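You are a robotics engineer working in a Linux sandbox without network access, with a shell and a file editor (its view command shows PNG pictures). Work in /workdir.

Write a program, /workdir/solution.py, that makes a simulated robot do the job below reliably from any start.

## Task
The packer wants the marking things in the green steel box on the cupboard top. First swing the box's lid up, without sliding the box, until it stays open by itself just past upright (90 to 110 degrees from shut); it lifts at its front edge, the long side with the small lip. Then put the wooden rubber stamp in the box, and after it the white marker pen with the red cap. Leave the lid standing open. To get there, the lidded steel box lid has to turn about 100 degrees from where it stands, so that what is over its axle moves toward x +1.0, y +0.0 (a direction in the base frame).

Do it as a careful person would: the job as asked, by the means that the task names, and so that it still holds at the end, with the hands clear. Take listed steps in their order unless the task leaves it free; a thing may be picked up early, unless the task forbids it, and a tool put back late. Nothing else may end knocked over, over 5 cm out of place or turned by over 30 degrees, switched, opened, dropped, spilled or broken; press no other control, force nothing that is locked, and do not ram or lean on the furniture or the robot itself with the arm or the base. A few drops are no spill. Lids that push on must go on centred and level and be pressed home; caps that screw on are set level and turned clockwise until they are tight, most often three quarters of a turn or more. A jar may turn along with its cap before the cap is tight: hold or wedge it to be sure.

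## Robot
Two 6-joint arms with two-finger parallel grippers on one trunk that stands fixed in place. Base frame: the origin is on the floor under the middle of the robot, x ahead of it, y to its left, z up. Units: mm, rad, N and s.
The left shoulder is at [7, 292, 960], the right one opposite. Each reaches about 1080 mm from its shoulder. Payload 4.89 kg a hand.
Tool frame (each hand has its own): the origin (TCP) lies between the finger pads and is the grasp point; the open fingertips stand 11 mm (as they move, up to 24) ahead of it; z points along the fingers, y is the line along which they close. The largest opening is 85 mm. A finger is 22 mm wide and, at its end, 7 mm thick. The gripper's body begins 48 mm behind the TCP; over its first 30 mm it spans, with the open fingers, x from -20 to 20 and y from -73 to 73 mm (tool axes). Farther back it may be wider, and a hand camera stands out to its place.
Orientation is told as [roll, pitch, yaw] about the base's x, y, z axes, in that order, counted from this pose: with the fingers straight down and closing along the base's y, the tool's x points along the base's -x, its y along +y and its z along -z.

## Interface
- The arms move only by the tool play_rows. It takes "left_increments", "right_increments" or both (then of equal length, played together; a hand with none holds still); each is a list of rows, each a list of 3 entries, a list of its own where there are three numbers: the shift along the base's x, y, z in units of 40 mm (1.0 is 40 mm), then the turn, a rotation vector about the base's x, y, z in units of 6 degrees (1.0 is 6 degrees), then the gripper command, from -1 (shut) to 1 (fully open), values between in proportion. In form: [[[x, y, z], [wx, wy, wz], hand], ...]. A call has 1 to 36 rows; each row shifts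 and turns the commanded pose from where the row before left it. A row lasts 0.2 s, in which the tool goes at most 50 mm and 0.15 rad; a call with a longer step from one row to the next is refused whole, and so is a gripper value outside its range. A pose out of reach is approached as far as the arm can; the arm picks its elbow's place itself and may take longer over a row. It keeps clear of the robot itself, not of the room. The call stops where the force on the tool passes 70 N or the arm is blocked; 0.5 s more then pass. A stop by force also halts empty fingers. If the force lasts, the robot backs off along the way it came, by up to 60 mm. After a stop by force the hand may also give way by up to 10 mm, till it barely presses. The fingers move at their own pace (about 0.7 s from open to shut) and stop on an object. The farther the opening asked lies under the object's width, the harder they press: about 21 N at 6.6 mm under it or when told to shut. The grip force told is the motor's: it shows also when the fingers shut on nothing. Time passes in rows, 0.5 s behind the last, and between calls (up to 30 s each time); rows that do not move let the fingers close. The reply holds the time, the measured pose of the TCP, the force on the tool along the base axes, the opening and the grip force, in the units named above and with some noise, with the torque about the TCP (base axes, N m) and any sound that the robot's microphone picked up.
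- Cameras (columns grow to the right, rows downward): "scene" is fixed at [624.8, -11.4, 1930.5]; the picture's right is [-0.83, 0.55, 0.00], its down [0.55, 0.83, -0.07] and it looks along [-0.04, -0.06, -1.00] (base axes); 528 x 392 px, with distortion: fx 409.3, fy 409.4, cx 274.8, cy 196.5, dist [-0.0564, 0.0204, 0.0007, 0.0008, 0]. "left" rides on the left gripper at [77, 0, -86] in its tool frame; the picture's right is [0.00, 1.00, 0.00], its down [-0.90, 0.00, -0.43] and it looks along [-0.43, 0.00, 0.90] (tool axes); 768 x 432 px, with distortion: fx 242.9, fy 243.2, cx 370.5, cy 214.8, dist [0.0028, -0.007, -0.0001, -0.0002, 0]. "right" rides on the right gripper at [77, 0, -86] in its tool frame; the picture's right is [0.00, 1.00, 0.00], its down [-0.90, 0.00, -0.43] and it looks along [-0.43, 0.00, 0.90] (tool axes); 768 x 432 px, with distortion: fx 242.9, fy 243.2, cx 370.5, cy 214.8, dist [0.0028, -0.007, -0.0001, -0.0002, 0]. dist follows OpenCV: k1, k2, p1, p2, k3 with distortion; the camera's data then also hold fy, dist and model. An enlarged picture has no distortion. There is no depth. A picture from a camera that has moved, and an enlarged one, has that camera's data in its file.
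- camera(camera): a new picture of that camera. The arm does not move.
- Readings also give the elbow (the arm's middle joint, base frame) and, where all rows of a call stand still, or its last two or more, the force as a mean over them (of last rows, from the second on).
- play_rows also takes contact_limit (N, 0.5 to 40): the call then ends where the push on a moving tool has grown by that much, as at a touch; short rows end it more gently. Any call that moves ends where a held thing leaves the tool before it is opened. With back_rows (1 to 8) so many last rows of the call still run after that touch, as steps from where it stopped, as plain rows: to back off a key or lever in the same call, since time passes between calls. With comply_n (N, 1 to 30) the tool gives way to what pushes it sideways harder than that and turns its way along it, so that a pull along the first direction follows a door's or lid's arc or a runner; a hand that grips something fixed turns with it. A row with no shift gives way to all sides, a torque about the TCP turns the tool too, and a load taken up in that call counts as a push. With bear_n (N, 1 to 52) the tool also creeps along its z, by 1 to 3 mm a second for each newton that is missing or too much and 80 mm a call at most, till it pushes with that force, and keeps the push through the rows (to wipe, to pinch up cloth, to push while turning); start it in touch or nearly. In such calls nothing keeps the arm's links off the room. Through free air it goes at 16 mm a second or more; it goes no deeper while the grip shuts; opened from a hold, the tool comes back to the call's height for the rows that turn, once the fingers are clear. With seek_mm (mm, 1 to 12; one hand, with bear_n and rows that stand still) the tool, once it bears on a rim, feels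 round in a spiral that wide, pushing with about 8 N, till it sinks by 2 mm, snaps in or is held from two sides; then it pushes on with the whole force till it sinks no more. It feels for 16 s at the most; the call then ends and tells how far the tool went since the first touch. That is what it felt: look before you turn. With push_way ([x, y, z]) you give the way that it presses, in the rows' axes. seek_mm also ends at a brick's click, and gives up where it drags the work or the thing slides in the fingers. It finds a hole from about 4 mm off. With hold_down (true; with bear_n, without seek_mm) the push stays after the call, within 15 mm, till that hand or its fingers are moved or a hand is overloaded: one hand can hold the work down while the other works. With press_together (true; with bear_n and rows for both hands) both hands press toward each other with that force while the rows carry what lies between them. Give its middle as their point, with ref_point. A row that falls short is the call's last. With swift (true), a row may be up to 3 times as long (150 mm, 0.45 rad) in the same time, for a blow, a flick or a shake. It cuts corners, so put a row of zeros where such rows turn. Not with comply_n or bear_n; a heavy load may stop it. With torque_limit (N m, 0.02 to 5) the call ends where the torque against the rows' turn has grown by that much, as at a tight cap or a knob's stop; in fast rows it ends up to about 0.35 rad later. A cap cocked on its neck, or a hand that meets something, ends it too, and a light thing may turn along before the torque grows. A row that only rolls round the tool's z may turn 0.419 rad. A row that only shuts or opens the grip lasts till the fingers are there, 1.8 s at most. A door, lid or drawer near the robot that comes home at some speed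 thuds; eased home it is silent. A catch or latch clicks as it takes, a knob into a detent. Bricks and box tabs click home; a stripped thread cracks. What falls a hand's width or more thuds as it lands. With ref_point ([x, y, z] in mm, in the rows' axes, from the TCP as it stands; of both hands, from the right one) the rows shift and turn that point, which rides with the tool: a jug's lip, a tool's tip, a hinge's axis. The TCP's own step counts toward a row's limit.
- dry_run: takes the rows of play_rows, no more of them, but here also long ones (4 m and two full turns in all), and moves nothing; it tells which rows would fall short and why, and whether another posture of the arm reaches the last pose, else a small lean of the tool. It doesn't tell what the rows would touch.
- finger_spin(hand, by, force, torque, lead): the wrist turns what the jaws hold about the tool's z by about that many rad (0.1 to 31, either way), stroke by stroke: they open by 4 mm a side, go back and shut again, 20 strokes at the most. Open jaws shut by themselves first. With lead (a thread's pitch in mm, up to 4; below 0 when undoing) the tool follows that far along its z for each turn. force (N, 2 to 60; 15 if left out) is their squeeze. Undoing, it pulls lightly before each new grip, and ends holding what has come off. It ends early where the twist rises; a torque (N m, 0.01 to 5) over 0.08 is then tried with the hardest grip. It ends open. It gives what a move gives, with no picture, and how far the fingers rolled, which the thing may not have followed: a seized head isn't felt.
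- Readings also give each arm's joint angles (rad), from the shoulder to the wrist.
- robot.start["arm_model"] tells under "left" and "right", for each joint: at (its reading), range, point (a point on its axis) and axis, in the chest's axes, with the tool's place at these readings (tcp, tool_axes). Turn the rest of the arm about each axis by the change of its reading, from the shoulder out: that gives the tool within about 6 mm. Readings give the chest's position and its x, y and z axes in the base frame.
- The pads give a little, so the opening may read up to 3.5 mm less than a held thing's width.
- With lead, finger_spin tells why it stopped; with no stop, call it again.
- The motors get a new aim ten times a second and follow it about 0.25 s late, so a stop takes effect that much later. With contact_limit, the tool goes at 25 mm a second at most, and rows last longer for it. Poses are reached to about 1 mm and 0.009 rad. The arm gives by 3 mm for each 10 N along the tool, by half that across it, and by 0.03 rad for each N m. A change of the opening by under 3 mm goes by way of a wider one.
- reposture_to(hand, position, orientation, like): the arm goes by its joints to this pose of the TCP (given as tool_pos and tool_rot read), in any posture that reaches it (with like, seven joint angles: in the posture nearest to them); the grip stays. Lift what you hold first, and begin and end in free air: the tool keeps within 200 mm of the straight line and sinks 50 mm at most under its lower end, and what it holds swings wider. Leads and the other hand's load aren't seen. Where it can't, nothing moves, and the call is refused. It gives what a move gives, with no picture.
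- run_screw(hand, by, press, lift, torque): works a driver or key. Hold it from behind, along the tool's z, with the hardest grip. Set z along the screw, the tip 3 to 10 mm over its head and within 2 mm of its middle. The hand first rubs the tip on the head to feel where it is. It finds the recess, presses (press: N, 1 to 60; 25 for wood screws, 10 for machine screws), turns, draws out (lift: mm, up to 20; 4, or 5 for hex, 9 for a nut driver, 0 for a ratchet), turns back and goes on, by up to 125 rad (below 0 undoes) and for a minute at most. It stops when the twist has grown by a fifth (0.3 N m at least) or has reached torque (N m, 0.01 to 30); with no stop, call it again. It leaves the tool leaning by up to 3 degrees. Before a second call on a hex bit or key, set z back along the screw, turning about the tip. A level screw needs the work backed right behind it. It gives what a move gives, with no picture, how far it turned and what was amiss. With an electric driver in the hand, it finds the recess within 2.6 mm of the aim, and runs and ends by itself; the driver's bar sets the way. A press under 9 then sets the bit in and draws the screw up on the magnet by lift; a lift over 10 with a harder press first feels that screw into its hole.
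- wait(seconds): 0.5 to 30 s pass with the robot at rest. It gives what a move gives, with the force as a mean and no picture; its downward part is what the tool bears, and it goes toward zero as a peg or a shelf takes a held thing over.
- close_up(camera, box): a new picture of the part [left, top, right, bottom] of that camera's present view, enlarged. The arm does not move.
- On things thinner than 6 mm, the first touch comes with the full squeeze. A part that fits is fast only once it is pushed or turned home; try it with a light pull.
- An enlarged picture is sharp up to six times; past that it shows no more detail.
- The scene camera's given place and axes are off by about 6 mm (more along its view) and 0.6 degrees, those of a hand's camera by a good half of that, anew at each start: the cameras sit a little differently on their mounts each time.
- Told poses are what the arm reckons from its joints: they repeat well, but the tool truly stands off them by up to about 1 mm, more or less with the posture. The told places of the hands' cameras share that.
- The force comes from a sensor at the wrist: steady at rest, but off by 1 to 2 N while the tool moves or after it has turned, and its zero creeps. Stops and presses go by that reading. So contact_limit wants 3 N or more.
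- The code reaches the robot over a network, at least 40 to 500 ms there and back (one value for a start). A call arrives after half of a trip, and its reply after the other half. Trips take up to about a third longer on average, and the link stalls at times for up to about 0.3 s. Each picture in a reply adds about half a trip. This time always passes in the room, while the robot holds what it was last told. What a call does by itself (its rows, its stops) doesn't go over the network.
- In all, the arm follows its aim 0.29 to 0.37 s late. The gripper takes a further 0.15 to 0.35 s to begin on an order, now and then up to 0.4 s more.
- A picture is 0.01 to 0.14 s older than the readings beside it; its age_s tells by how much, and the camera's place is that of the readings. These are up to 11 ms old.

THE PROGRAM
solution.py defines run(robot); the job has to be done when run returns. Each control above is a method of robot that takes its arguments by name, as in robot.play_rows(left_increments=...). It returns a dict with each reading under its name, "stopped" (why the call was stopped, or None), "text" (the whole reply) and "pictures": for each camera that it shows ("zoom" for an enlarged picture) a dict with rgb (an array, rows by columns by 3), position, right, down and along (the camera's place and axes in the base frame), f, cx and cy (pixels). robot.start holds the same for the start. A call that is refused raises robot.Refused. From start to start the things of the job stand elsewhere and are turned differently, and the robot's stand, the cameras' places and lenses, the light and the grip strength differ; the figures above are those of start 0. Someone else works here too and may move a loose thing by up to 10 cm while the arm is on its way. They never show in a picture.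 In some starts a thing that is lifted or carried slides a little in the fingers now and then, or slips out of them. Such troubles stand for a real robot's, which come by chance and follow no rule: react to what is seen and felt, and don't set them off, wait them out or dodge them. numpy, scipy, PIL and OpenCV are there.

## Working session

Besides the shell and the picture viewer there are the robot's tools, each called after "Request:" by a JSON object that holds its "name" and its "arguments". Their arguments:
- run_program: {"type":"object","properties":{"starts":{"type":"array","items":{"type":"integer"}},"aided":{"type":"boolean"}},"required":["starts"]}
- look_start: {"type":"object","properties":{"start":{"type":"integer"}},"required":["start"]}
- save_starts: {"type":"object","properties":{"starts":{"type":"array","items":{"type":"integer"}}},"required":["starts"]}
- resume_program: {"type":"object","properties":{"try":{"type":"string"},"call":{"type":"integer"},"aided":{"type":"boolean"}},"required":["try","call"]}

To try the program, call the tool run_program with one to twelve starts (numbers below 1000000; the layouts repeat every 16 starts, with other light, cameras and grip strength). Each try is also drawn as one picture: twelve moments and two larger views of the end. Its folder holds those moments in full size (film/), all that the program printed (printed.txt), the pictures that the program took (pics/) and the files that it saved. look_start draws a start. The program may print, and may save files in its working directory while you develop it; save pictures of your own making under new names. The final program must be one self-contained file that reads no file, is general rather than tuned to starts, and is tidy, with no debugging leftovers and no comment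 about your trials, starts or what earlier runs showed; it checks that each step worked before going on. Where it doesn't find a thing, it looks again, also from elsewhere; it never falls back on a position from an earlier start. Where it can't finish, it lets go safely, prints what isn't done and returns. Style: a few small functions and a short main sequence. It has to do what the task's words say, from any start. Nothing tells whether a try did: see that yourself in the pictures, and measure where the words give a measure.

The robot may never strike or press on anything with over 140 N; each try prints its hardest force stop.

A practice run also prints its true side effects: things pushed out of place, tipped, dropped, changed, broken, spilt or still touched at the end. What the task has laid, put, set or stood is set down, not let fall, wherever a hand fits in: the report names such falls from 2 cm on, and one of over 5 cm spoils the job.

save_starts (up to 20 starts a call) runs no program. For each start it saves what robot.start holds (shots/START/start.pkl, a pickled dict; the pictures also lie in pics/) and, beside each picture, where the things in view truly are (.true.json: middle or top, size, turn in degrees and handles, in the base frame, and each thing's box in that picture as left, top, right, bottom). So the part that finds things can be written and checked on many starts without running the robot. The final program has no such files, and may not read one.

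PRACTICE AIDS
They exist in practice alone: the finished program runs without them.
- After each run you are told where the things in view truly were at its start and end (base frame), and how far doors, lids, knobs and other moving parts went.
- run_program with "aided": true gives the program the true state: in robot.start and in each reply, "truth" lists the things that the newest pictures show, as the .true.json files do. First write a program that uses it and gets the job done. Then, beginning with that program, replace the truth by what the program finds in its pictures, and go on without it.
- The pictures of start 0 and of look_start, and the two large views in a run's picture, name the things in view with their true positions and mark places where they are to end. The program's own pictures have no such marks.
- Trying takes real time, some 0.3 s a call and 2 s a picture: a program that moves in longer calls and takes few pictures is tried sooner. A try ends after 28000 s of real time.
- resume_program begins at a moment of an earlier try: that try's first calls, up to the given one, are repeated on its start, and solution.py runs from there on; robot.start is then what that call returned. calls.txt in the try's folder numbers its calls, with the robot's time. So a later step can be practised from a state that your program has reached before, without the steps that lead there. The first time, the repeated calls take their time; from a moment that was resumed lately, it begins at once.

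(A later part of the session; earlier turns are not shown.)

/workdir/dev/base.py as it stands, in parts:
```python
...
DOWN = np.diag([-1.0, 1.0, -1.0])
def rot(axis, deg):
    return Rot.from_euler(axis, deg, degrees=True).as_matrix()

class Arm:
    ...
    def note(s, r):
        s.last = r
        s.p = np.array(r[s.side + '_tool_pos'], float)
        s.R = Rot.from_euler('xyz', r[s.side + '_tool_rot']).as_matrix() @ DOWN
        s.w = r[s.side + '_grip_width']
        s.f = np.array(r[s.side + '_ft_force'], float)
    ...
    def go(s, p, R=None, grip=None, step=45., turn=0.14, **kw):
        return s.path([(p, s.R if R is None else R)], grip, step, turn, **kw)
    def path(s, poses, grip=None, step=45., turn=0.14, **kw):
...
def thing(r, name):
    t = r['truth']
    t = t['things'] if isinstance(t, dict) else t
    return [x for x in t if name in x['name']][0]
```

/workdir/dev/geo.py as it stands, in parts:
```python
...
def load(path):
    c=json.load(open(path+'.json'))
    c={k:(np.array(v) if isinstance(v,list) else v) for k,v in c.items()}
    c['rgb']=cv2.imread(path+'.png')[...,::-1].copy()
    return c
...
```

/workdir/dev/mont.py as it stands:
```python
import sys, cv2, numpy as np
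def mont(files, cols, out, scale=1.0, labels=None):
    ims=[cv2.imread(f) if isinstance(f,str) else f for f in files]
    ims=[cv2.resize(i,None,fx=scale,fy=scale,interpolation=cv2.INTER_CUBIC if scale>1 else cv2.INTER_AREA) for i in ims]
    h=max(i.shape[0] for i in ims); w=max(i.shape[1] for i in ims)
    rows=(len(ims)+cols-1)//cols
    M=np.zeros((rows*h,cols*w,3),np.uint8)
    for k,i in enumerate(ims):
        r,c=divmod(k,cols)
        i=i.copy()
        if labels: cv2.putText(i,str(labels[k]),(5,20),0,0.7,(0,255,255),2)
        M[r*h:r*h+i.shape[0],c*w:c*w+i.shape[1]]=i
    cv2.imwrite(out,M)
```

View /workdir/dev/m0.png

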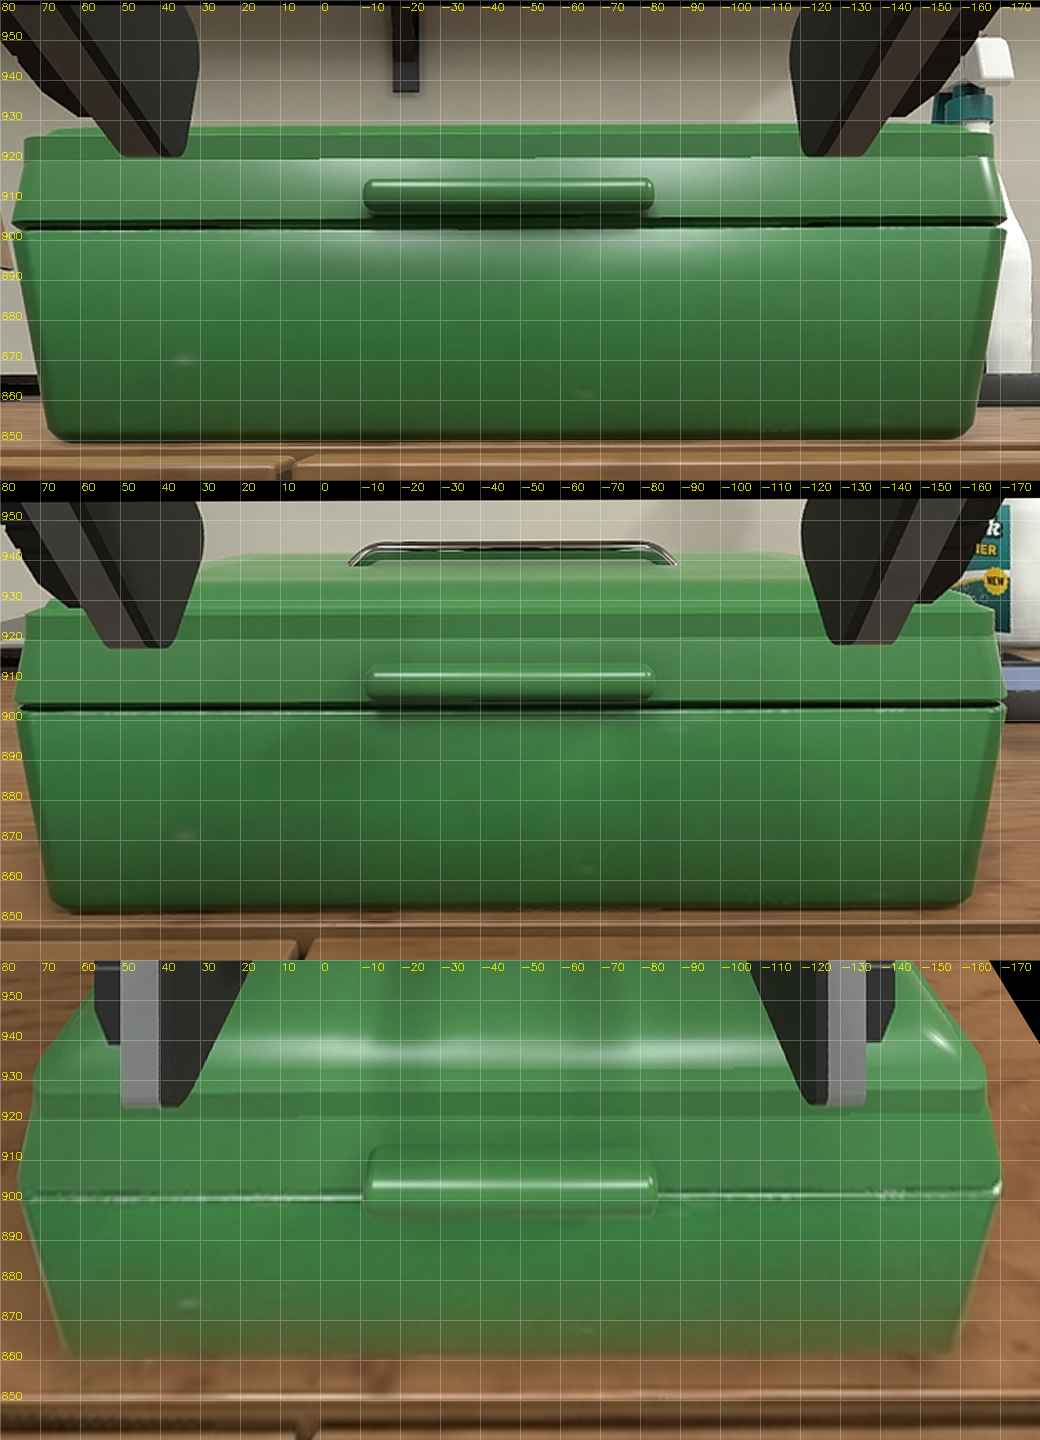

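View /workdir/dev/m1.png

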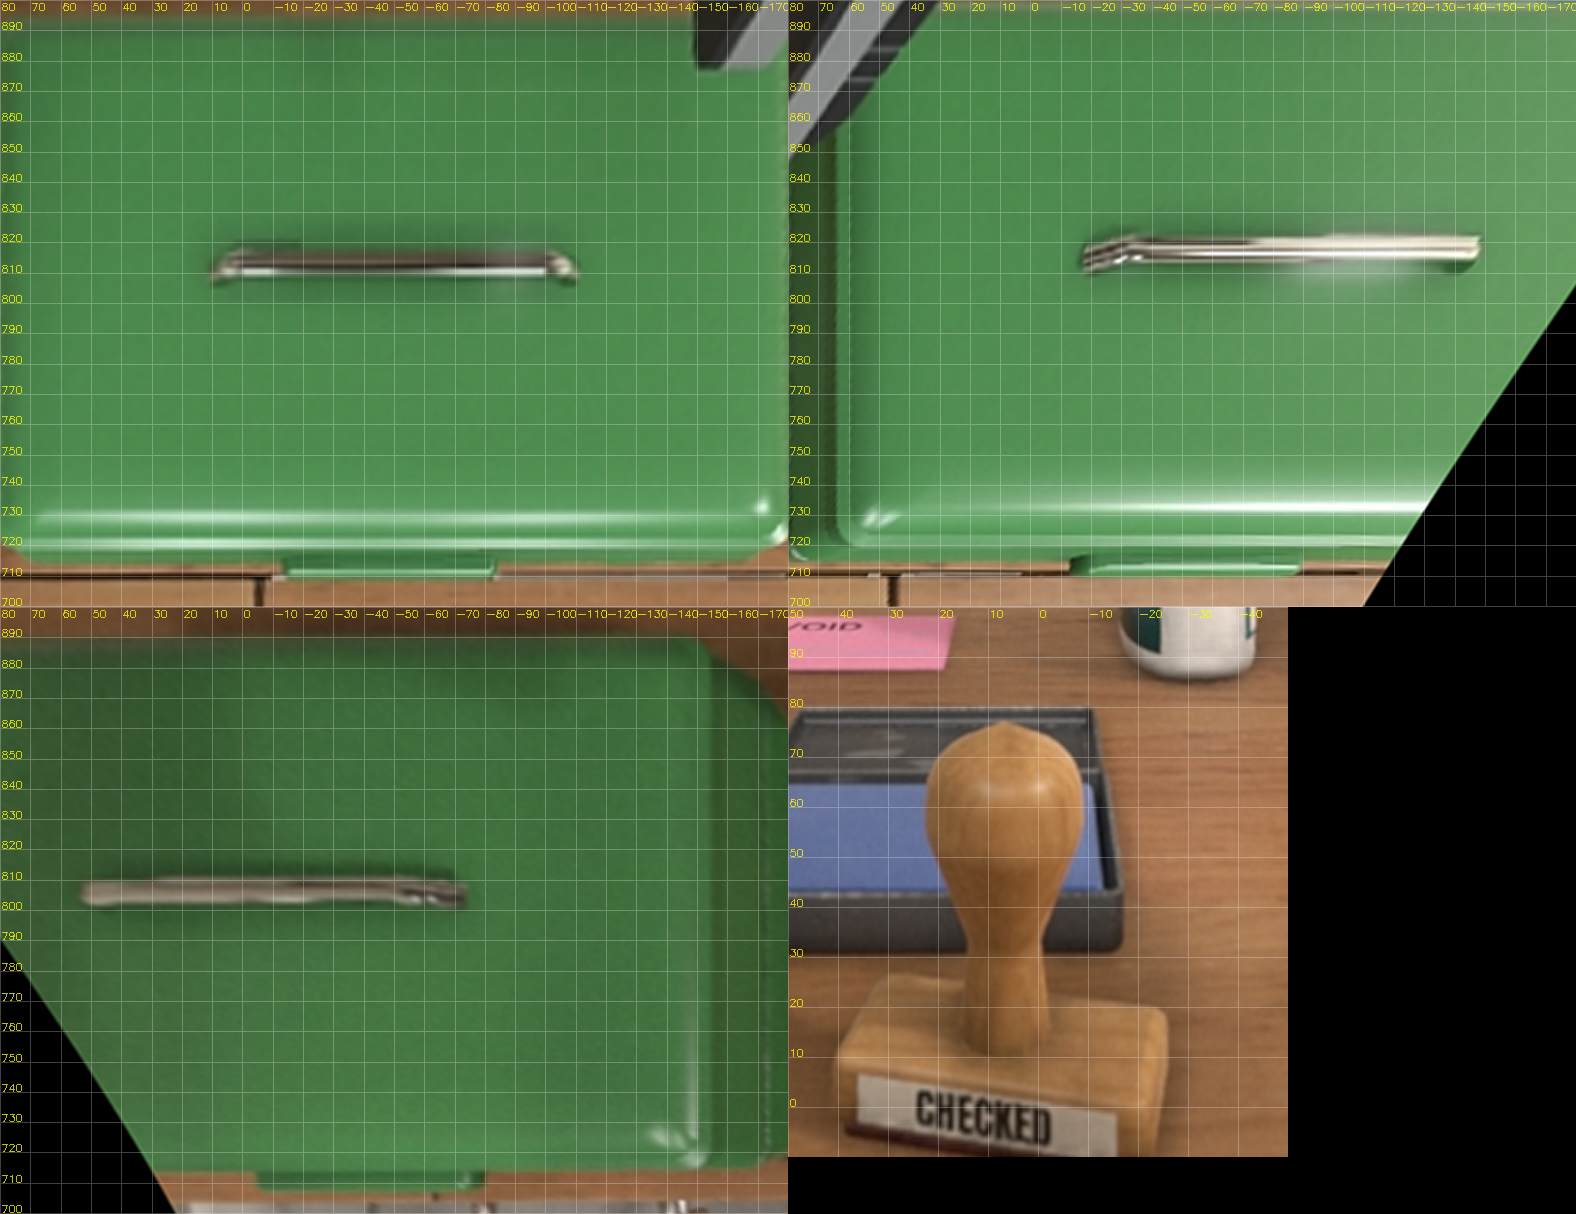

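```bash
cd /workdir; cat > dev/e2.py <<'E'
def run(robot):
    Rr = Arm(robot, 'right')
    lid = thing(robot.start, 'lid')
    c = np.array(lid['centre']); c[2] = 850
    spot = c + [-20, -210, 0]
    r = Rr.go(spot + [0, 0, 120], DOWN)
    for k in range(2):
        r = robot.play_rows(right_increments=[[[0, 0, 0], [0, 0, 0], 1]] * 2); Rr.note(r); print(Rr.p, r['right_tool_rot'])
    print(robot.dry_run(right_increments=[[[10, 0, 0], [0, 0, 0], 1]]))
    print(robot.dry_run(right_increments=[[[1, 0, 0], [0, 0, 0], 1]]))
    for g in (1, 0.5, 0, -0.3, -0.6, -1):
        r = Rr.go(spot + [0, 0, 34], DOWN, grip=g)
        r = robot.wait(seconds=1); Rr.note(r); print('grip', g, Rr.w, Rr.p, Rr.f, r['right_gripper_force'])
        robot.camera(camera='right')
        r = Rr.go(spot + [0, 0, 5], DOWN, step=1.5, contact_limit=3)
        r = robot.wait(seconds=0.5); Rr.note(r); print('   touch', Rr.w, Rr.p, Rr.f)
        Rr.go(spot + [0, 0, 34], DOWN)
    Rr.go(spot + [0, 0, 150], DOWN, grip=1)
E
cat dev/base.py dev/e2.py > solution.py
cat > dev/kin.py <<'E'
import numpy as np, pickle
from scipy.spatial.transform import Rotation as Rot
def fk(m,q):
    R=np.eye(3); t=np.zeros(3); pts=[]
    for a,p,q0,qq in zip(m['axis'],m['point'],m['at'],q):
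        a=np.array(a); p=np.array(p)
        pts.append(R@p+t)
        if not a.any(): continue
        Q=Rot.from_rotvec(a/np.linalg.norm(a)*(qq-q0)).as_matrix()
        t=t+R@(p-Q@p); R=R@Q
    return R@np.array(m['tcp'])+t+[0,0,960], R@np.array(m['tool_axes']).T, np.array(pts)+[0,0,960]
if __name__=='__main__':
    d=pickle.load(open('../shots/0/start.pkl','rb'))
    for s in ('left','right'):
        m=d['arm_model'][s]
        p,R,pts=fk(m,[0]*7); print(s,p,R.round(2),pts.round(1),sep='\n')
    print(fk(d['arm_model']['left'],[0.195, 0.578, 0.0, 2.086, 3.632, 1.072, -0.323]))
E
cd dev; python3 kin.py
```

```text
left
[ 159.97823217   43.87256857 1776.94984241]
[[-1.  0. -0.]
 [ 0.  0. -1.]
 [-0. -1. -0.]]
[[  60.   420.   960. ]
 [  60.   281.9  960. ]
 [  60.   281.9  960. ]
 [  60.   413.  1385. ]
 [  60.   413.  1777. ]
 [  59.9  286.  1777. ]
 [ 160.   186.  1777. ]]
right
[ 159.98574613  -44.00363941 1777.04598352]
[[-1.  0.  0.]
 [ 0. -0.  1.]
 [ 0.  1.  0.]]
[[  60.  -420.   960. ]
 [  60.  -282.   960. ]
 [  60.  -282.   960. ]
 [  60.  -413.  1385. ]
 [  60.  -413.  1777.1]
 [  60.  -286.  1777.1]
 [ 160.  -186.  1777.1]]
(array([643.6854112 ,  50.14572655, 929.62991453]), array([[-0.35074435,  0.70449752,  0.61697805],
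       [ 0.35351056,  0.7096931 , -0.60939862],
       [-0.86718482,  0.00436494, -0.49796818]]), array([[  60.        ,  420.        ,  960.        ],
       [  33.24683304,  284.5624939 ,  960.        ],
       [  33.24683304,  284.5624939 ,  960.        ],
       [ 286.42560459,  368.16474766, 1315.96654731],
       [ 463.23114718,  333.22545322,  967.79976858],
       [ 438.61130019,  208.61055468,  967.78579977],
       [ 555.99259907,  136.70113308, 1000.41516935]]))
```

Request:
{"name": "run_program", "arguments": {"starts": [0], "aided": true}}

```text
start 0: the program ran to its end; ended at 66 s after 42 calls; force stops 0; side effects: none; picture: runs/003_start0/film.png
truly, at the start (base frame, mm): lidded steel box lid middle [798.0, -50.0, 926.0], turned to -0.0 degrees (shut 0.0, open 105.0); rubber stamp middle [853.0, -327.0, 889.0], turned -103.0 degrees; marker pen middle [800.0, 190.0, 859.0], turned 180.0 degrees
truly, at the end (base frame, mm): lidded steel box lid middle [798.0, -50.0, 926.0], turned to -0.0 degrees (shut 0.0, open 105.0); rubber stamp middle [853.0, -327.0, 889.0], turned -103.0 degrees; marker pen middle [800.0, 190.0, 859.0], turned 180.0 degrees; order card middle [788.0, -420.0, 851.0], turned -86.0 degrees; ink pad middle [978.0, -300.0, 858.0], turned -90.0 degrees; lidded steel box middle [800.0, -50.0, 876.0], turned -90.0 degrees; right packing cupboard door middle [707.0, -374.0, 665.0], turned to 0.0 degrees (shut 0.0, open 108.0); measuring jug middle [828.0, -630.0, 922.0], turned -90.0 degrees; spray bottle middle [1148.0, -400.0, 985.0], turned 180.0 degrees; voided card middle [1150.0, -230.0, 851.0], turned -90.0 degrees; packing card middle [1120.0, -50.0, 851.0], turned -90.0 degrees; spray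 bottle trigger middle [1184.0, -400.0, 1075.0], turned to -0.0 degrees (shut 0.0, open 20.0)
truly, parts that move: lidded steel box lid turns from 0 (shut) to 105 (open) degrees: -0 at the start, -0 to -0 on the way, -0 at the end; right packing cupboard door turns from 0 (shut) to 108 (open) degrees: 0 at the start, 0 to 0 on the way, 0 at the end; spray bottle trigger turns from 0 (shut) to 20 (open) degrees: -0 at the start, -0 to -0 on the way, -0 at the end
2.4 f [ 0.1  0.2 -0.2] t 28.6 None
grip 0 42.4 [ 777.8 -259.6  884. ] [0.3 0.  0. ] 0.1
right aim [ 778. -260.  855.] at [ 777.6 -259.4  871.9] [0.002, 0.005, -0.004] w 42.4 f [-0.2  0.1  0.9] t 33.9 stopped in row 11 (right hand): the force on the tool changed by as much as was asked; the commanded pose now lies on the row's line, as far along as the tool got
   touch 42.4 [ 777.6 -259.4  872. ] [-0.4  0.1  0.7]
right aim [ 778. -260.  884.] at [ 778.3 -259.9  884. ] [-0.002, -0.004, 0.005] w 42.4 f [0.2 0.1 0.1] t 36.3 None
right aim [ 778. -260.  884.] at [ 778.3 -259.8  883.9] [-0.002, -0.002, -0.003] w 30.4 f [0.3 0.1 0.3] t 38.1 None
grip -0.3 30.4 [ 778.3 -259.8  883.9] [ 0.  -0.1  0.4] 0.1
right aim [ 778. -260.  855.] at [ 778.2 -260.2  873.1] [0.002, 0.005, -0.004] w 30.4 f [-0.3  0.3  1. ] t 43.1 stopped in row 11 (right hand): the force on the tool changed by as much as was asked; the commanded pose now lies on the row's line, as far along as the tool got
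   touch 30.4 [ 778.2 -260.2  873.2] [0.  0.1 0.4]
right aim [ 778. -260.  884.] at [ 777.9 -260.   883.6] [-0.002, -0.002, 0.005] w 30.4 f [-0.1  0.2 -0.2] t 45.9 None
right aim [ 778. -260.  884.] at [ 778.  -260.1  884.4] [-0.002, -0.002, -0.004] w 17.2 f [-0.3  0.  -0.3] t 47.6 None
grip -0.6 17.2 [ 778.  -260.1  884.4] [-0.3  0.1 -0.4] 0.0
right aim [ 778. -260.  855.] at [ 778.  -260.   873.9] [0.002, 0.005, -0.004] w 17.2 f [ 0.1 -0.1  0.9] t 52.5 stopped in row 9 (right hand): the force on the tool changed by as much as was asked; the commanded pose now lies on the row's line, as far along as the tool got
   touch 17.2 [ 778.1 -260.1  874. ] [0.1 0.1 0.2]
right aim [ 778. -260.  884.] at [ 778.1 -259.8  884.2] [-0.002, -0.003, 0.005] w 17.2 f [ 0.1 -0.4 -0.3] t 55.0 None
right aim [ 778. -260.  884.] at [ 778.1 -259.8  884. ] [-0.002, -0.002, -0.004] w 0.0 f [-0.1  0.2  0.2] t 56.8 None
grip -1 0.0 [ 778.1 -259.8  884. ] [-0.1  0.1  0.2] 16.0
right aim [ 778. -260.  855.] at [ 778.1 -259.8  873.6] [0.002, 0.005, -0.004] w 0.0 f [0.2 0.2 1.1] t 61.9 stopped in row 10 (right hand): the force on the tool changed by as much as was asked; the commanded pose now lies on the row's line, as far along as the tool got
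   touch 0.0 [ 778.1 -259.8  873.6] [0.3 0.1 0.6]
right aim [ 778. -260.  884.] at [ 777.9 -259.9  883.8] [-0.002, -0.003, 0.005] w 0.0 f [0.2 0.2 0. ] t 64.4 None
right aim [ 778. -260. 1000.] at [ 777.6 -260.4  999.9] [0.002, -0.004, -0.002] w 85.2 f [ 0.1 -0.1 -0.2] t 65.9 None
```

```bash
cd /workdir/runs/003_start0; cut -c1-330 printed.txt | head -24; grep -E "touch|^grip" printed.txt; ls pics
```

```text
right aim [ 778. -260.  970.] at [ 777.8 -259.3  970.1] [-0.002, 0.002, 0.002] w 85.2 f [-0.1 -0.4 -0.2] t 3.2 None
[ 777.6 -259.4  970.2] [-0.002, 0.0, 0.002]
[ 777.6 -259.3  970.2] [-0.002, 0.0, 0.002]
{'stopped': None, 'text': 'right hand would fall short: row 1 (row 1: joint 3 at its end (1 is at the shoulder); short by 244.0 mm and 0.0 rad; no clear posture reaches the last pose from here)', 'right hand would fall short': 'row 1 (row 1: joint 3 at its end (1 is at the shoulder); short by 244.0 mm and 0.0 rad; no clear postu
{'stopped': None, 'text': 'every row is in reach', 'every row is in reach': '', 'truth': [{'name': 'lidded steel box lid', 'centre': [798.0, -50.0, 926.0], 'handles': [[713.0, -50.0, 910.0]], 'moves': 'turns', 'axis': [0.0, 1.0, 0.0], 'pivot': [886.0, -50.0, 904.0], 'now': -0.0, 'shut_open': [0.0, 105.0]}, {'name': 'rubber stamp
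right aim [ 778. -260.  884.] at [ 778.6 -260.7  884.6] [-0.002, 0.0, 0.002] w 85.2 f [-0.2 -0.2  0.3] t 7.7 None
grip 1 85.2 [ 778.4 -260.7  884.5] [-0.3 -0.3  0.1] 0.1
right aim [ 778. -260.  855.] at [ 778.4 -260.5  860.6] [0.002, -0.002, -0.005] w 85.2 f [0.5 0.2 0.9] t 14.4 stopped in row 19 (right hand): the force on the tool changed by as much as was asked; the commanded pose now lies on the row's line, as far along as the tool got
   touch 85.2 [ 778.5 -260.5  860.7] [0.5 0.2 0.6]
right aim [ 778. -260.  884.] at [ 777.5 -260.   883.9] [0.003, -0.004, -0.005] w 85.2 f [ 0.1  0.1 -0.2] t 16.8 None
right aim [ 778. -260.  884.] at [ 777.6 -259.9  883.8] [-0.004, 0.002, 0.003] w 64.0 f [ 0.2  0.  -0.3] t 18.6 None
grip 0.5 64.0 [ 777.6 -259.9  883.9] [ 0.2  0.1 -0.2] 0.0
right aim [ 778. -260.  855.] at [ 777.6 -259.8  867.5] [-0.002, 0.002, 0.003] w 64.4 f [-0.3  0.1  1. ] t 24.5 stopped in row 15 (right hand): the force on the tool changed by as much as was asked; the commanded pose now lies on the row's line, as far along as the tool got
   touch 64.4 [ 777.6 -259.8  867.6] [-0.4  0.2  0.5]
right aim [ 778. -260.  884.] at [ 778.5 -260.5  883.5] [0.005, -0.004, 0.003] w 64.4 f [-0.1  0.3 -0.1] t 26.9 None
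right aim [ 778. -260.  884.] at [ 777.8 -259.6  884. ] [0.003, 0.005, -0.004] w 42.4 f [ 0.1  0.2 -0.2] t 28.6 None
grip 0 42.4 [ 777.8 -259.6  884. ] [0.3 0.  0. ] 0.1
right aim [ 778. -260.  855.] at [ 777.6 -259.4  871.9] [0.002, 0.005, -0.004] w 42.4 f [-0.2  0.1  0.9] t 33.9 stopped in row 11 (right hand): the force on the tool changed by as much as was asked; the commanded pose now lies on the row's line, as far along as the tool got
   touch 42.4 [ 777.6 -259.4  872. ] [-0.4  0.1  0.7]
right aim [ 778. -260.  884.] at [ 778.3 -259.9  884. ] [-0.002, -0.004, 0.005] w 42.4 f [0.2 0.1 0.1] t 36.3 None
right aim [ 778. -260.  884.] at [ 778.3 -259.8  883.9] [-0.002, -0.002, -0.003] w 30.4 f [0.3 0.1 0.3] t 38.1 None
grip -0.3 30.4 [ 778.3 -259.8  883.9] [ 0.  -0.1  0.4] 0.1
right aim [ 778. -260.  855.] at [ 778.2 -260.2  873.1] [0.002, 0.005, -0.004] w 30.4 f [-0.3  0.3  1. ] t 43.1 stopped in row 11 (right hand): the force on the tool changed by as much as was asked; the commanded pose now lies on the row's line, as far along as the tool got
   touch 30.4 [ 778.2 -260.2  873.2] [0.  0.1 0.4]
grip 1 85.2 [ 778.4 -260.7  884.5] [-0.3 -0.3  0.1] 0.1
   touch 85.2 [ 778.5 -260.5  860.7] [0.5 0.2 0.6]
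grip 0.5 64.0 [ 777.6 -259.9  883.9] [ 0.2  0.1 -0.2] 0.0
   touch 64.4 [ 777.6 -259.8  867.6] [-0.4  0.2  0.5]
grip 0 42.4 [ 777.8 -259.6  884. ] [0.3 0.  0. ] 0.1
   touch 42.4 [ 777.6 -259.4  872. ] [-0.4  0.1  0.7]
grip -0.3 30.4 [ 778.3 -259.8  883.9] [ 0.  -0.1  0.4] 0.1
   touch 30.4 [ 778.2 -260.2  873.2] [0.  0.1 0.4]
grip -0.6 17.2 [ 778.  -260.1  884.4] [-0.3  0.1 -0.4] 0.0
   touch 17.2 [ 778.1 -260.1  874. ] [0.1 0.1 0.2]
grip -1 0.0 [ 778.1 -259.8  884. ] [-0.1  0.1  0.2] 16.0
   touch 0.0 [ 778.1 -259.8  873.6] [0.3 0.1 0.6]
000_left.json
000_left.png
000_right.json
000_right.png
000_scene.json
000_scene.png
009_right.json
009_right.png
017_right.json
017_right.png
024_right.json
024_right.png
032_right.json
032_right.png
039_right.json
039_right.png
047_right.json
047_right.png
```

```bash
cd /workdir; cat > dev/e3.py <<'E'
def tip(w): return np.interp(w, [0, 17, 30, 42, 64, 85], [23.7, 24, 23.2, 22, 17.6, 10.7])
def run(robot):
    A = Arm(robot, 'right')
    lid = thing(robot.start, 'lid')
    piv = np.array(lid['pivot'])
    H = rot('x', -90) @ rot('y', -90) @ DOWN
    print(H)
    def pose(ang, depth, low, w, a=0):
        # lower pad's tip is `depth` past the lid's rim, `low` under it
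        S = rot('y', ang); T = rot('y', ang - a)
        rim = piv + S @ [-171, 0, 0]
        return rim + T @ [depth - tip(w), 0, w / 2 - low], T @ H
    def look(tag):
        r = robot.wait(seconds=0.6); A.note(r)
        f = A.f.copy()
        r = robot.camera(camera='scene')
        print('  ', tag, 'f', f, [(t['name'], t['centre'], t.get('now')) for t in r['truth'] if 'steel' in t['name']])
        robot.camera(camera='right')
    w = 45
    g = w / 42.5 - 1
    p, R = pose(0, -120, 4, w)
    A.go(p + [0, 0, 120], rot('y', -45) @ DOWN, grip=g)
    A.go(p, R); look('far')
    r = A.go(*pose(0, -15, 4, w)); look('near'); print(r['right_joint angles'])
    r = A.go(*pose(0, 6, 4, w), step=1.0, contact_limit=3); look('touch')
    for k in range(3):
        A.go(A.p + [2, 0, 0], step=1); look('push')
    A.go(A.p + [-20, 0, 0]); look('back')
E
cat dev/base.py dev/e3.py > solution.py
```

```text
(no output)
```

Request:
{"name": "run_program", "arguments": {"starts": [0], "aided": true}}

```text
start 0: the program ran to its end; ended at 32 s after 29 calls; force stops 0; side effects: none; picture: runs/004_start0/film.png
truly, at the start (base frame, mm): lidded steel box lid middle [798.0, -50.0, 926.0], turned to -0.0 degrees (shut 0.0, open 105.0); rubber stamp middle [853.0, -327.0, 889.0], turned -103.0 degrees; marker pen middle [800.0, 190.0, 859.0], turned 180.0 degrees
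truly, at the end (base frame, mm): lidded steel box lid middle [801.0, -50.0, 926.0], turned to -0.0 degrees (shut 0.0, open 105.0); rubber stamp middle [853.0, -327.0, 889.0], turned -103.0 degrees; marker pen middle [800.0, 190.0, 859.0], turned 180.0 degrees; lidded steel box middle [803.0, -50.0, 876.0], turned -90.0 degrees; ink pad middle [978.0, -300.0, 858.0], turned -90.0 degrees; order card middle [788.0, -420.0, 851.0], turned -86.0 degrees; right packing cupboard door middle [707.0, -374.0, 665.0], turned to 0.0 degrees (shut 0.0, open 108.0); kitchen scale tare button middle [1044.0, 182.0, 869.0], slid to -0.0 (shut 0.0, open 2.0); packing card middle [1120.0, -50.0, 851.0], turned -90.0 degrees
truly, parts that move: lidded steel box lid turns from 0 (shut) to 105 (open) degrees: -0 at the start, -0 to -0 on the way, -0 at the end; right packing cupboard door turns from 0 (shut) to 108 (open) degrees: 0 at the start, 0 to 0 on the way, 0 at the end; kitchen scale tare button slides from 0 (shut) to 2 (open) mm: -0 at the start, -0 to -0 on the way, -0 at the end
[[-2.22044605e-16  0.00000000e+00  1.00000000e+00]
 [-1.00000000e+00  2.22044605e-16 -2.22044605e-16]
 [-2.22044605e-16 -1.00000000e+00 -4.93038066e-32]]
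right aim [ 573.6  -50.  1042.5] at [ 573.3  -49.6 1042.8] [-0.007, -0.782, 0.003] w 45.2 f [ 0.3 -1.   1.6] t 2.4 None
right aim [573.6 -50.  922.5] at [573.1 -50.2 921.8] [-1.565, -0.002, 1.572] w 45.2 f [ 1.9 -1.8  2.7] t 5.9 None
   far f [ 2.2 -1.2  2.3] [('lidded steel box lid', [798.0, -50.0, 926.0], -0.0), ('lidded steel box', [800.0, -50.0, 876.0], None)]
right aim [678.6 -50.  922.5] at [679.  -49.4 923. ] [-1.565, -0.002, 1.571] w 45.2 f [ 2.  -1.4  2.3] t 9.6 None
   near f [ 2.2 -1.4  2.4] [('lidded steel box lid', [798.0, -50.0, 926.0], -0.0), ('lidded steel box', [800.0, -50.0, 876.0], None)]
[0.52, 1.011, 0.0, 1.738, 4.313, 2.091, -1.566]
right aim [699.6 -50.  922.5] at [693.9 -49.  922.7] [-1.573, 0.002, 1.573] w 45.2 f [-0.4 -0.3 -0.2] t 16.0 stopped in row 17 (right hand): the force on the tool changed by as much as was asked; the commanded pose now lies on the row's line, as far along as the tool got
   touch f [-0.2 -0.2 -0.2] [('lidded steel box lid', [798.0, -50.0, 926.0], -0.0), ('lidded steel box', [800.0, -50.0, 876.0], None)]
right aim [695.9 -48.9 922.7] at [694.1 -48.9 922.8] [-1.571, 0.002, 1.573] w 45.6 f [-5.1  0.1  0.3] t 19.5 None
   push f [-5.   0.1  0.4] [('lidded steel box lid', [798.0, -50.0, 926.0], -0.0), ('lidded steel box', [800.0, -50.0, 876.0], None)]
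right aim [696.1 -48.9 922.8] at [695.6 -48.9 922.7] [-1.569, 0.002, 1.573] w 45.6 f [-5.2 -0.4  0.4] t 22.9 None
   push f [-5.  -0.1  0.4] [('lidded steel box lid', [800.0, -50.0, 926.0], -0.0), ('lidded steel box', [802.0, -50.0, 876.0], None)]
right aim [697.6 -48.9 922.8] at [697.5 -48.7 922.6] [-1.569, 0.002, 1.573] w 45.6 f [-5.7 -0.1 -0.2] t 26.4 None
   push f [-5.8  0.5 -0.5] [('lidded steel box lid', [801.0, -50.0, 926.0], -0.0), ('lidded steel box', [803.0, -50.0, 876.0], None)]
right aim [677.5 -48.8 922.5] at [680.  -49.  922.4] [-1.573, 0.002, 1.572] w 45.2 f [ 0.1 -0.4 -0.3] t 29.9 None
   back f [ 0.4 -0.5 -0.4] [('lidded steel box lid', [801.0, -50.0, 926.0], -0.0), ('lidded steel box', [803.0, -50.0, 876.0], None)]
```

```bash
cd /workdir; python3 - <<'E'
s=open('dev/e3.py').read()
s=s[:s.index("    for k in range(3):")]
s+='''    A.go(*pose(0, -1.5, 4, w), step=3)
    A.go(*pose(3, -1.5, -2, w), step=3); look('3')
    A.go(*pose(8, -1.5, -2, w), step=3); look('8')
    A.go(*pose(9, 22, 0, w), step=5); look('in')
    prev = 9
    for ang in (20, 40, 60, 70, 80, 90, 100, 105):
        r = A.path([pose(t, 22, 0, w, max(0, t - 20) * 0.45) for t in np.arange(prev + 2.5, ang + .1, 2.5)] + [pose(ang, 22, 0, w, max(0, ang - 20) * 0.45)]); look(str(ang)); prev = ang
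        print(r['right_joint angles'], [l for l in r['text'].split('\\n') if 'sound' in l or 'hear' in l])
    A.go(A.p - A.R[:, 2] * 50, step=10); look('out')
    A.go([600, -300, 1200], rot('y', -30) @ DOWN); look('end')
'''
open('dev/e4.py','w').write(s)
E
cat dev/base.py dev/e4.py > solution.py
```

```text
(no output)
```

Request:
{"name": "run_program", "arguments": {"starts": [0], "aided": true}}

```text
start 0: the program ran to its end; ended at 77 s after 66 calls; force stops 0; side effects: none; picture: runs/005_start0/film.png
truly, at the start (base frame, mm): lidded steel box lid middle [798.0, -50.0, 926.0], turned to -0.0 degrees (shut 0.0, open 105.0); rubber stamp middle [853.0, -327.0, 889.0], turned -103.0 degrees; marker pen middle [800.0, 190.0, 859.0], turned 180.0 degrees
truly, at the end (base frame, mm): lidded steel box lid middle [943.0, -51.0, 984.0], turned to 105.0 degrees (shut 0.0, open 105.0); rubber stamp middle [853.0, -327.0, 889.0], turned -103.0 degrees; cash box top [813.0, -51.0, 854.0], turned -90.0 degrees; marker pen middle [800.0, 190.0, 859.0], turned 180.0 degrees; order card middle [788.0, -420.0, 851.0], turned -86.0 degrees
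truly, parts that move: lidded steel box lid turns from 0 (shut) to 105 (open) degrees: -0 at the start, -0 to 105 on the way, 105 at the end; right packing cupboard door turns from 0 (shut) to 108 (open) degrees: 0 at the start, 0 to 0 on the way, 0 at the end; kitchen scale tare button slides from 0 (shut) to 2 (open) mm: -0 at the start, -0 to -0 on the way, -0 at the end; spray bottle trigger turns from 0 (shut) to 20 (open) degrees: -0 at the start, -0 to -0 on the way, -0 at the end
 1.569] w 45.6 f [-0.9  0.7 -1.9] t 39.2 None
   40 f [-1.2  0.5 -2. ] [('lidded steel box lid', [843.0, -51.0, 976.0], 37.8), ('lidded steel box', [813.0, -51.0, 876.0], None)]
[0.421, 0.6, 0.0, 1.623, 3.217, 1.929, -1.344] []
right aim [ 816.   -50.  1068.4] at [ 816.1  -50.  1068.4] [-0.833, 0.002, 1.576] w 45.6 f [-0.5  0.6 -2.7] t 44.2 None
   60 f [-0.3  0.8 -2.6] [('lidded steel box lid', [870.0, -51.0, 991.0], 57.3), ('lidded steel box', [813.0, -51.0, 876.0], None)]
[0.372, 0.6, 0.0, 1.365, 2.763, 1.84, -1.319] []
right aim [ 844.5  -50.  1079.4] at [ 844.1  -50.  1079.4] [-0.747, 0.002, 1.567] w 45.6 f [-0.9  2.1 -2. ] t 48.4 None
   70 f [-0.6  1.6 -2.1] [('lidded steel box lid', [885.0, -51.0, 994.0], 66.9), ('lidded steel box', [813.0, -51.0, 876.0], None)]
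[0.353, 0.649, 0.0, 1.199, 2.564, 1.812, -1.306] []
right aim [ 874.6  -50.  1085.5] at [ 874.8  -49.9 1085.5] [-0.642, -0.001, 1.573] w 45.2 f [-0.1  1.2 -1.9] t 52.5 None
   80 f [-0.2  1.2 -1.8] [('lidded steel box lid', [900.0, -51.0, 995.0], 76.8), ('lidded steel box', [813.0, -51.0, 876.0], None)]
[0.328, 0.73, 0.0, 0.983, 2.33, 1.763, -1.306] []
right aim [ 905.5  -50.  1086.2] at [ 905.9  -50.5 1086.1] [-0.546, 0.0, 1.572] w 45.2 f [-0.4  1.6 -2. ] t 56.6 None
   90 f [-0.3  1.6 -1.9] [('lidded steel box lid', [943.0, -51.0, 984.0], 105.0), ('lidded steel box', [813.0, -51.0, 876.0], None)]
[0.307, 0.852, 0.0, 0.712, 2.089, 1.73, -1.307] []
right aim [ 936.2  -50.  1081.7] at [ 936.3  -49.7 1081.3] [-0.455, 0.002, 1.571] w 45.2 f [ 0.   1.9 -1.9] t 60.7 None
   100 f [ 0.1  2.2 -1.9] [('lidded steel box lid', [943.0, -51.0, 984.0], 105.0), ('lidded steel box', [813.0, -51.0, 876.0], None)]
[0.291, 1.065, 0.0, 0.274, 1.778, 1.698, -1.309] []
right aim [ 951.2  -50.  1077.5] at [ 941.5  -51.3 1079.3] [-0.435, -0.005, 1.571] w 45.2 f [-0.1  1.6 -2.1] t 64.6 None
   105 f [ 0.   2.2 -2.2] [('lidded steel box lid', [943.0, -51.0, 984.0], 105.0), ('lidded steel box', [813.0, -51.0, 876.0], None)]
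[0.284, 1.164, 0.0, 0.07, 1.655, 1.684, -1.309] []
right aim [ 920.4  -51.6 1124.4] at [ 920.2  -50.9 1124.2] [-0.433, -0.005, 1.571] w 45.2 f [ 0.4  2.1 -2.4] t 68.7 None
   out f [ 0.4  2.  -2.6] [('lidded steel box lid', [943.0, -51.0, 984.0], 105.0), ('lidded steel box', [813.0, -51.0, 876.0], None)]
right aim [ 600 -300 1200] at [ 599.6 -301.  1200.2] [0.0, -0.522, 0.002] w 45.2 f [-1.5  0.4 -1.6] t 74.2 None
   end f [-1.7  0.7 -1.4] [('lidded steel box lid', [943.0, -51.0, 984.0], 105.0)]
```

```bash
cd /workdir/runs/005_start0; cut -c1-200 printed.txt | sed -n 9,24p; ls pics/*right.png | tr '\n' ' '; cd ../../dev; python3 -c "
from mont import *
import glob
f=sorted(glob.glob('../runs/005_start0/pics/*right.png'))
mont([f[i] for i in (1,3,4,5,6,8,10,11,12,14,15,16)],3,'m0.png',0.8,[1,3,4,5,6,8,10,11,12,14,15,16])
"
```

```text
[0.52, 1.011, 0.0, 1.738, 4.313, 2.091, -1.566]
right aim [699.6 -50.  922.5] at [693.9 -49.  922.7] [-1.573, 0.002, 1.573] w 45.2 f [-0.4 -0.3 -0.2] t 16.0 stopped in row 17 (right hand): the force on the tool changed by as much as was asked; the 
   touch f [-0.2 -0.2 -0.2] [('lidded steel box lid', [798.0, -50.0, 926.0], -0.0), ('lidded steel box', [800.0, -50.0, 876.0], None)]
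right aim [692.1 -50.  922.5] at [691.9 -50.2 922.6] [-1.573, 0.002, 1.573] w 45.2 f [-0.3  0.1  0.5] t 19.3 None
right aim [693.6 -50.  938.6] at [693.9 -50.2 938.1] [-1.52, 0.0, 1.571] w 46.0 f [ 0.  -0.3 -2.7] t 21.4 None
   3 f [ 0.1 -0.1 -2.5] [('lidded steel box lid', [799.0, -50.0, 930.0], 2.6), ('lidded steel box', [800.0, -50.0, 876.0], None)]
right aim [697.4 -50.  955.2] at [697.4 -50.5 955.5] [-1.429, -0.002, 1.566] w 46.0 f [ 0.4  1.2 -2.3] t 25.7 None
   8 f [-0.1  0.  -2.9] [('lidded steel box lid', [802.0, -50.0, 938.0], 7.7), ('lidded steel box', [800.0, -50.0, 876.0], None)]
right aim [721.2 -50.  952.9] at [721.1 -49.5 953.6] [-1.412, 0.0, 1.574] w 46.0 f [-1.1  1.  -2.2] t 29.9 None
   in f [-0.6  0.7 -2.7] [('lidded steel box lid', [815.0, -51.0, 939.0], 8.2), ('lidded steel box', [813.0, -51.0, 876.0], None)]
right aim [733.6 -50.  983.4] at [733.8 -49.7 983.1] [-1.22, 0.002, 1.566] w 45.6 f [-0.1  0.3 -3. ] t 34.1 None
   20 f [-0.1  0.7 -3. ] [('lidded steel box lid', [822.0, -51.0, 953.0], 18.4), ('lidded steel box', [813.0, -51.0, 876.0], None)]
[0.461, 0.723, 0.0, 1.74, 3.646, 2.007, -1.4] []
right aim [ 767.1  -50.  1032.9] at [ 766.8  -50.4 1033.2] [-1.035, -0.004, 1.569] w 45.6 f [-0.9  0.7 -1.9] t 39.2 None
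   40 f [-1.2  0.5 -2. ] [('lidded steel box lid', [843.0, -51.0, 976.0], 37.8), ('lidded steel box', [813.0, -51.0, 876.0], None)]
[0.421, 0.6, 0.0, 1.623, 3.217, 1.929, -1.344] []
pics/000_right.png pics/006_right.png pics/010_right.png pics/015_right.png pics/021_right.png pics/025_right.png pics/029_right.png pics/033_right.png pics/037_right.png pics/041_right.png pics/045_right.png pics/049_right.png pics/053_right.png pics/057_right.png pics/061_right.png pics/065_right.png pics/070_right.png 
```

View /workdir/dev/m0.png

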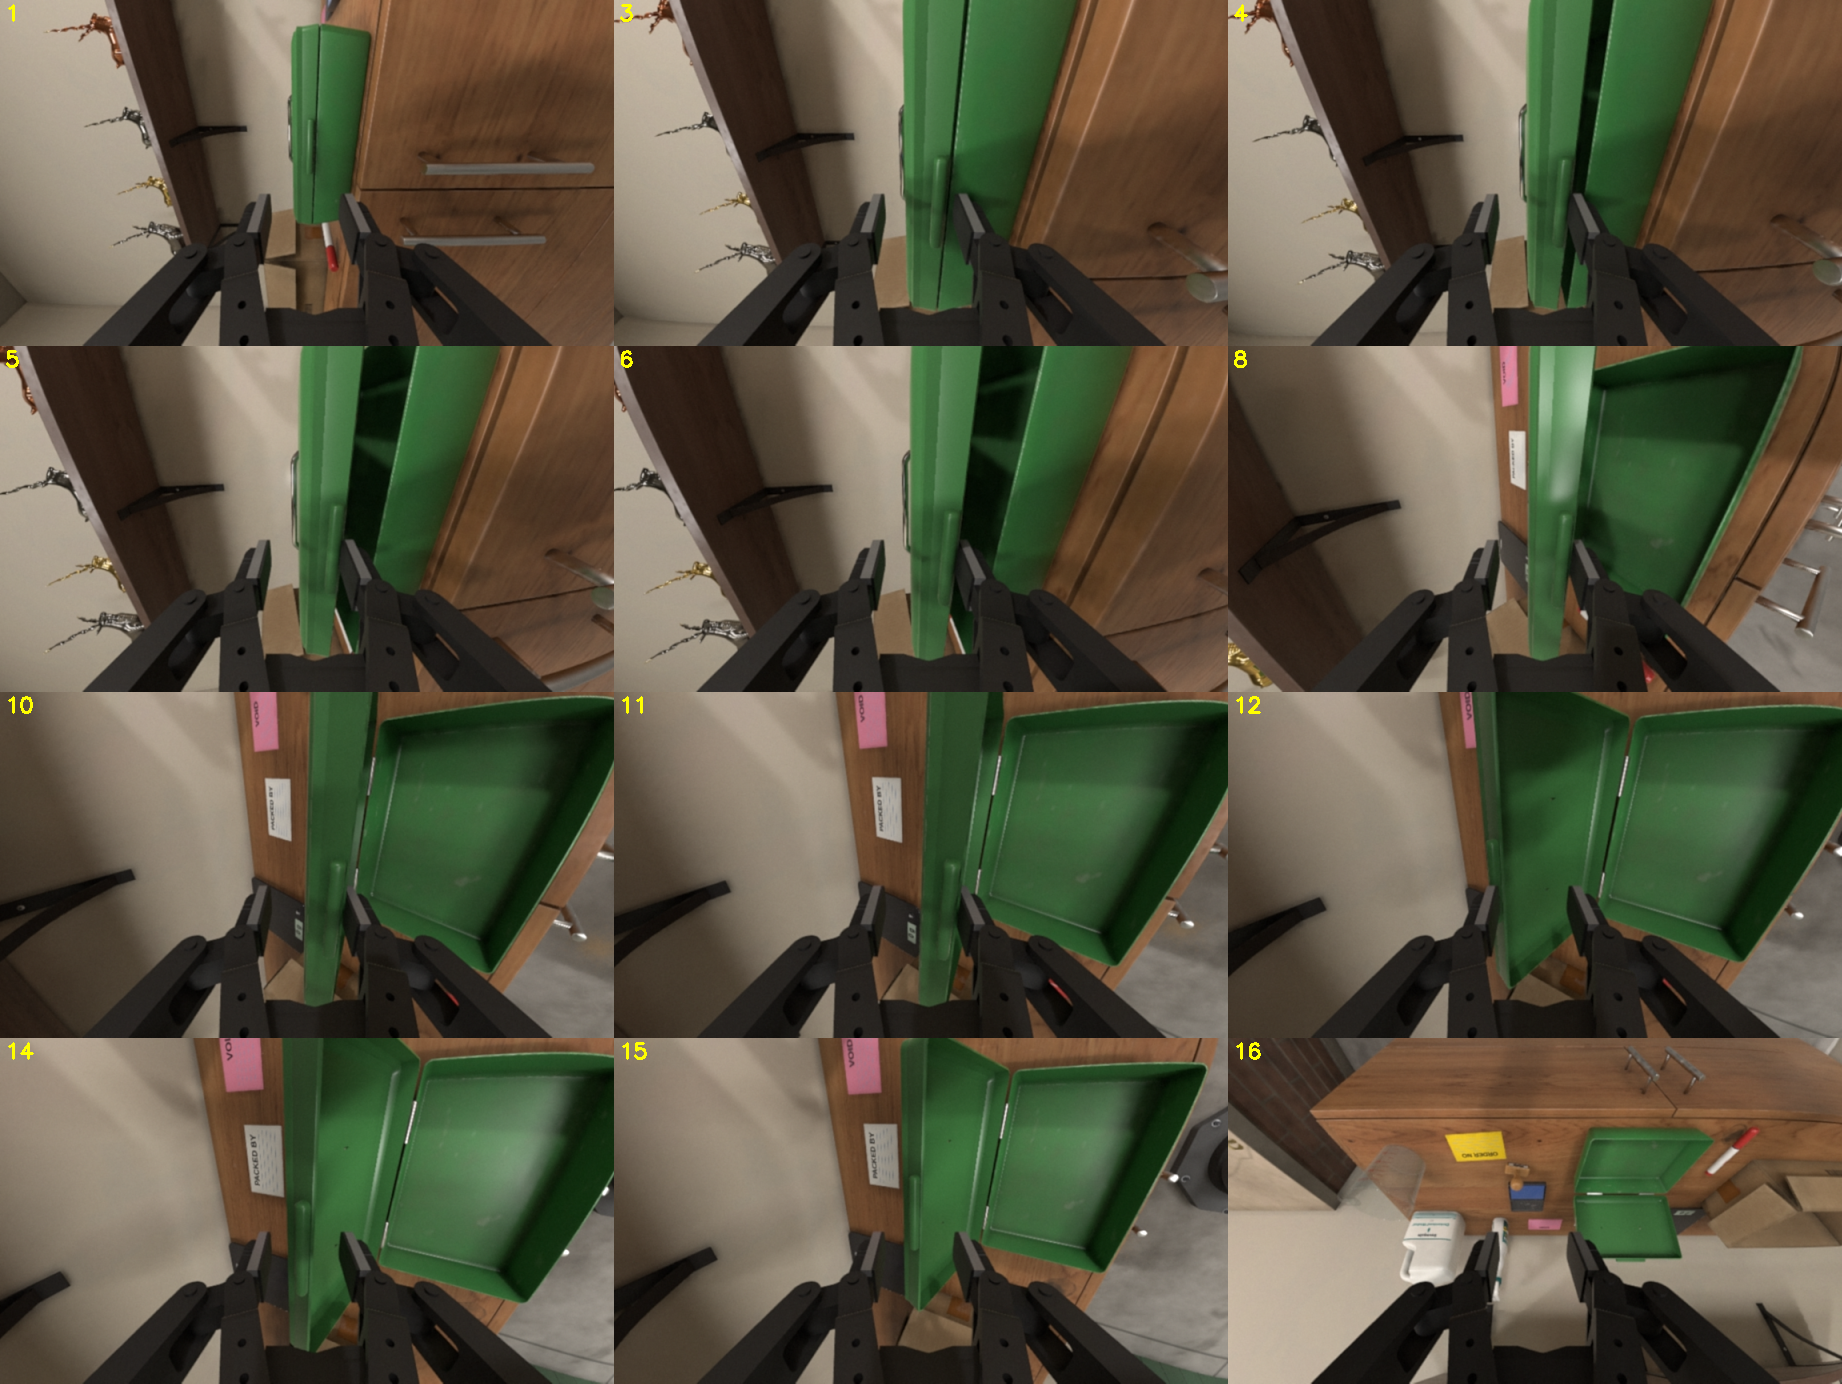

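```bash
cd /workdir; cat > dev/e5.py <<'E'
def tip(w): return np.interp(w, [0, 17, 30, 42, 64, 85], [23.7, 24, 23.2, 22, 17.6, 10.7])
def run(robot):
    A = Arm(robot, 'right')
    lid = thing(robot.start, 'lid')
    piv = np.array(lid['pivot']) + [0, -12, 0]
    H = rot('x', -90) @ rot('y', -90) @ DOWN
    LIP, RIM = [-177, 0, 2.3], [-171, 0, 0.6]
    def pose(ang, pitch, pt, depth, w, low=0):
        T = rot('y', pitch)
        return piv + rot('y', ang) @ pt + T @ [depth - tip(w), 0, w / 2 - low], T @ H
    def look(tag, pic=False):
        r = A.last
        extra = [l for l in r['text'].split('\n') if not l.startswith(('left', 'right', 'chest', 'clock'))]
        if pic: r = robot.camera(camera='right')
        print('  >>', tag, 'f', A.f, [(t['centre'], t.get('now')) for t in r['truth'] if 'box' in t['name']], A.last['right_joint angles'][3], extra)
    w = 50
    p, R = pose(0, 10, LIP, -100, w, 6)
    A.go(p + [0, 0, 120], rot('y', -45) @ DOWN, grip=w / 42.5 - 1)
    A.go(p, R); look('far', True)
    p, R = pose(0, 10, LIP, 6, w, 8)
    A.go(p - [10, 0, 0], R); look('near')
    A.go(p + [6, 0, 0], R, step=1.5, contact_limit=3); look('touch'); print(A.p - p)
    A.go(*pose(0, 10, LIP, 4.7, w, 8), step=3)
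    A.go(*pose(0, 10, LIP, 4.7, w, 0), step=3); look('hooked', True)
    for a, b in ((0, 10), (10, 30), (30, 55)):
        A.path([pose(t, t + 10 + 12 * t / 55, LIP, 4.7, w) for t in np.linspace(a, b, int((b - a) / 2.5) + 1)[1:]]); look(b, True)
    for d in (10, 18, 30):
        A.go(*pose(55, 77, LIP, d, w), step=4); look('in %d' % d, True)
    A.go(*pose(55, 76, RIM, 24, w))
    A.path([pose(55, t, RIM, 24, w) for t in np.linspace(76, 45, 8)]); look('tilted', True)
    prev = 55
    for ang, w in ((66, 50), (66, 32), (72, 32), (76, 32), (80, 32), (80, 24), (84, 24), (88, 24), (92, 24), (96, 24), (100, 24), (103, 24)):
        A.path([pose(t, 45, RIM, 24, w) for t in np.linspace(prev, ang, 4)[1:]], grip=w / 42.5 - 1); look((ang, w), ang in (80, 92, 103)); prev = ang
    A.go(A.p, grip=0.2); look('open')
    A.go(A.p - A.R[:, 2] * 50, step=10); look('out')
    A.go([600, -300, 1200], rot('y', -30) @ DOWN); look('end')
E
cat dev/base.py dev/e5.py > solution.py
```

```text
(no output)
```

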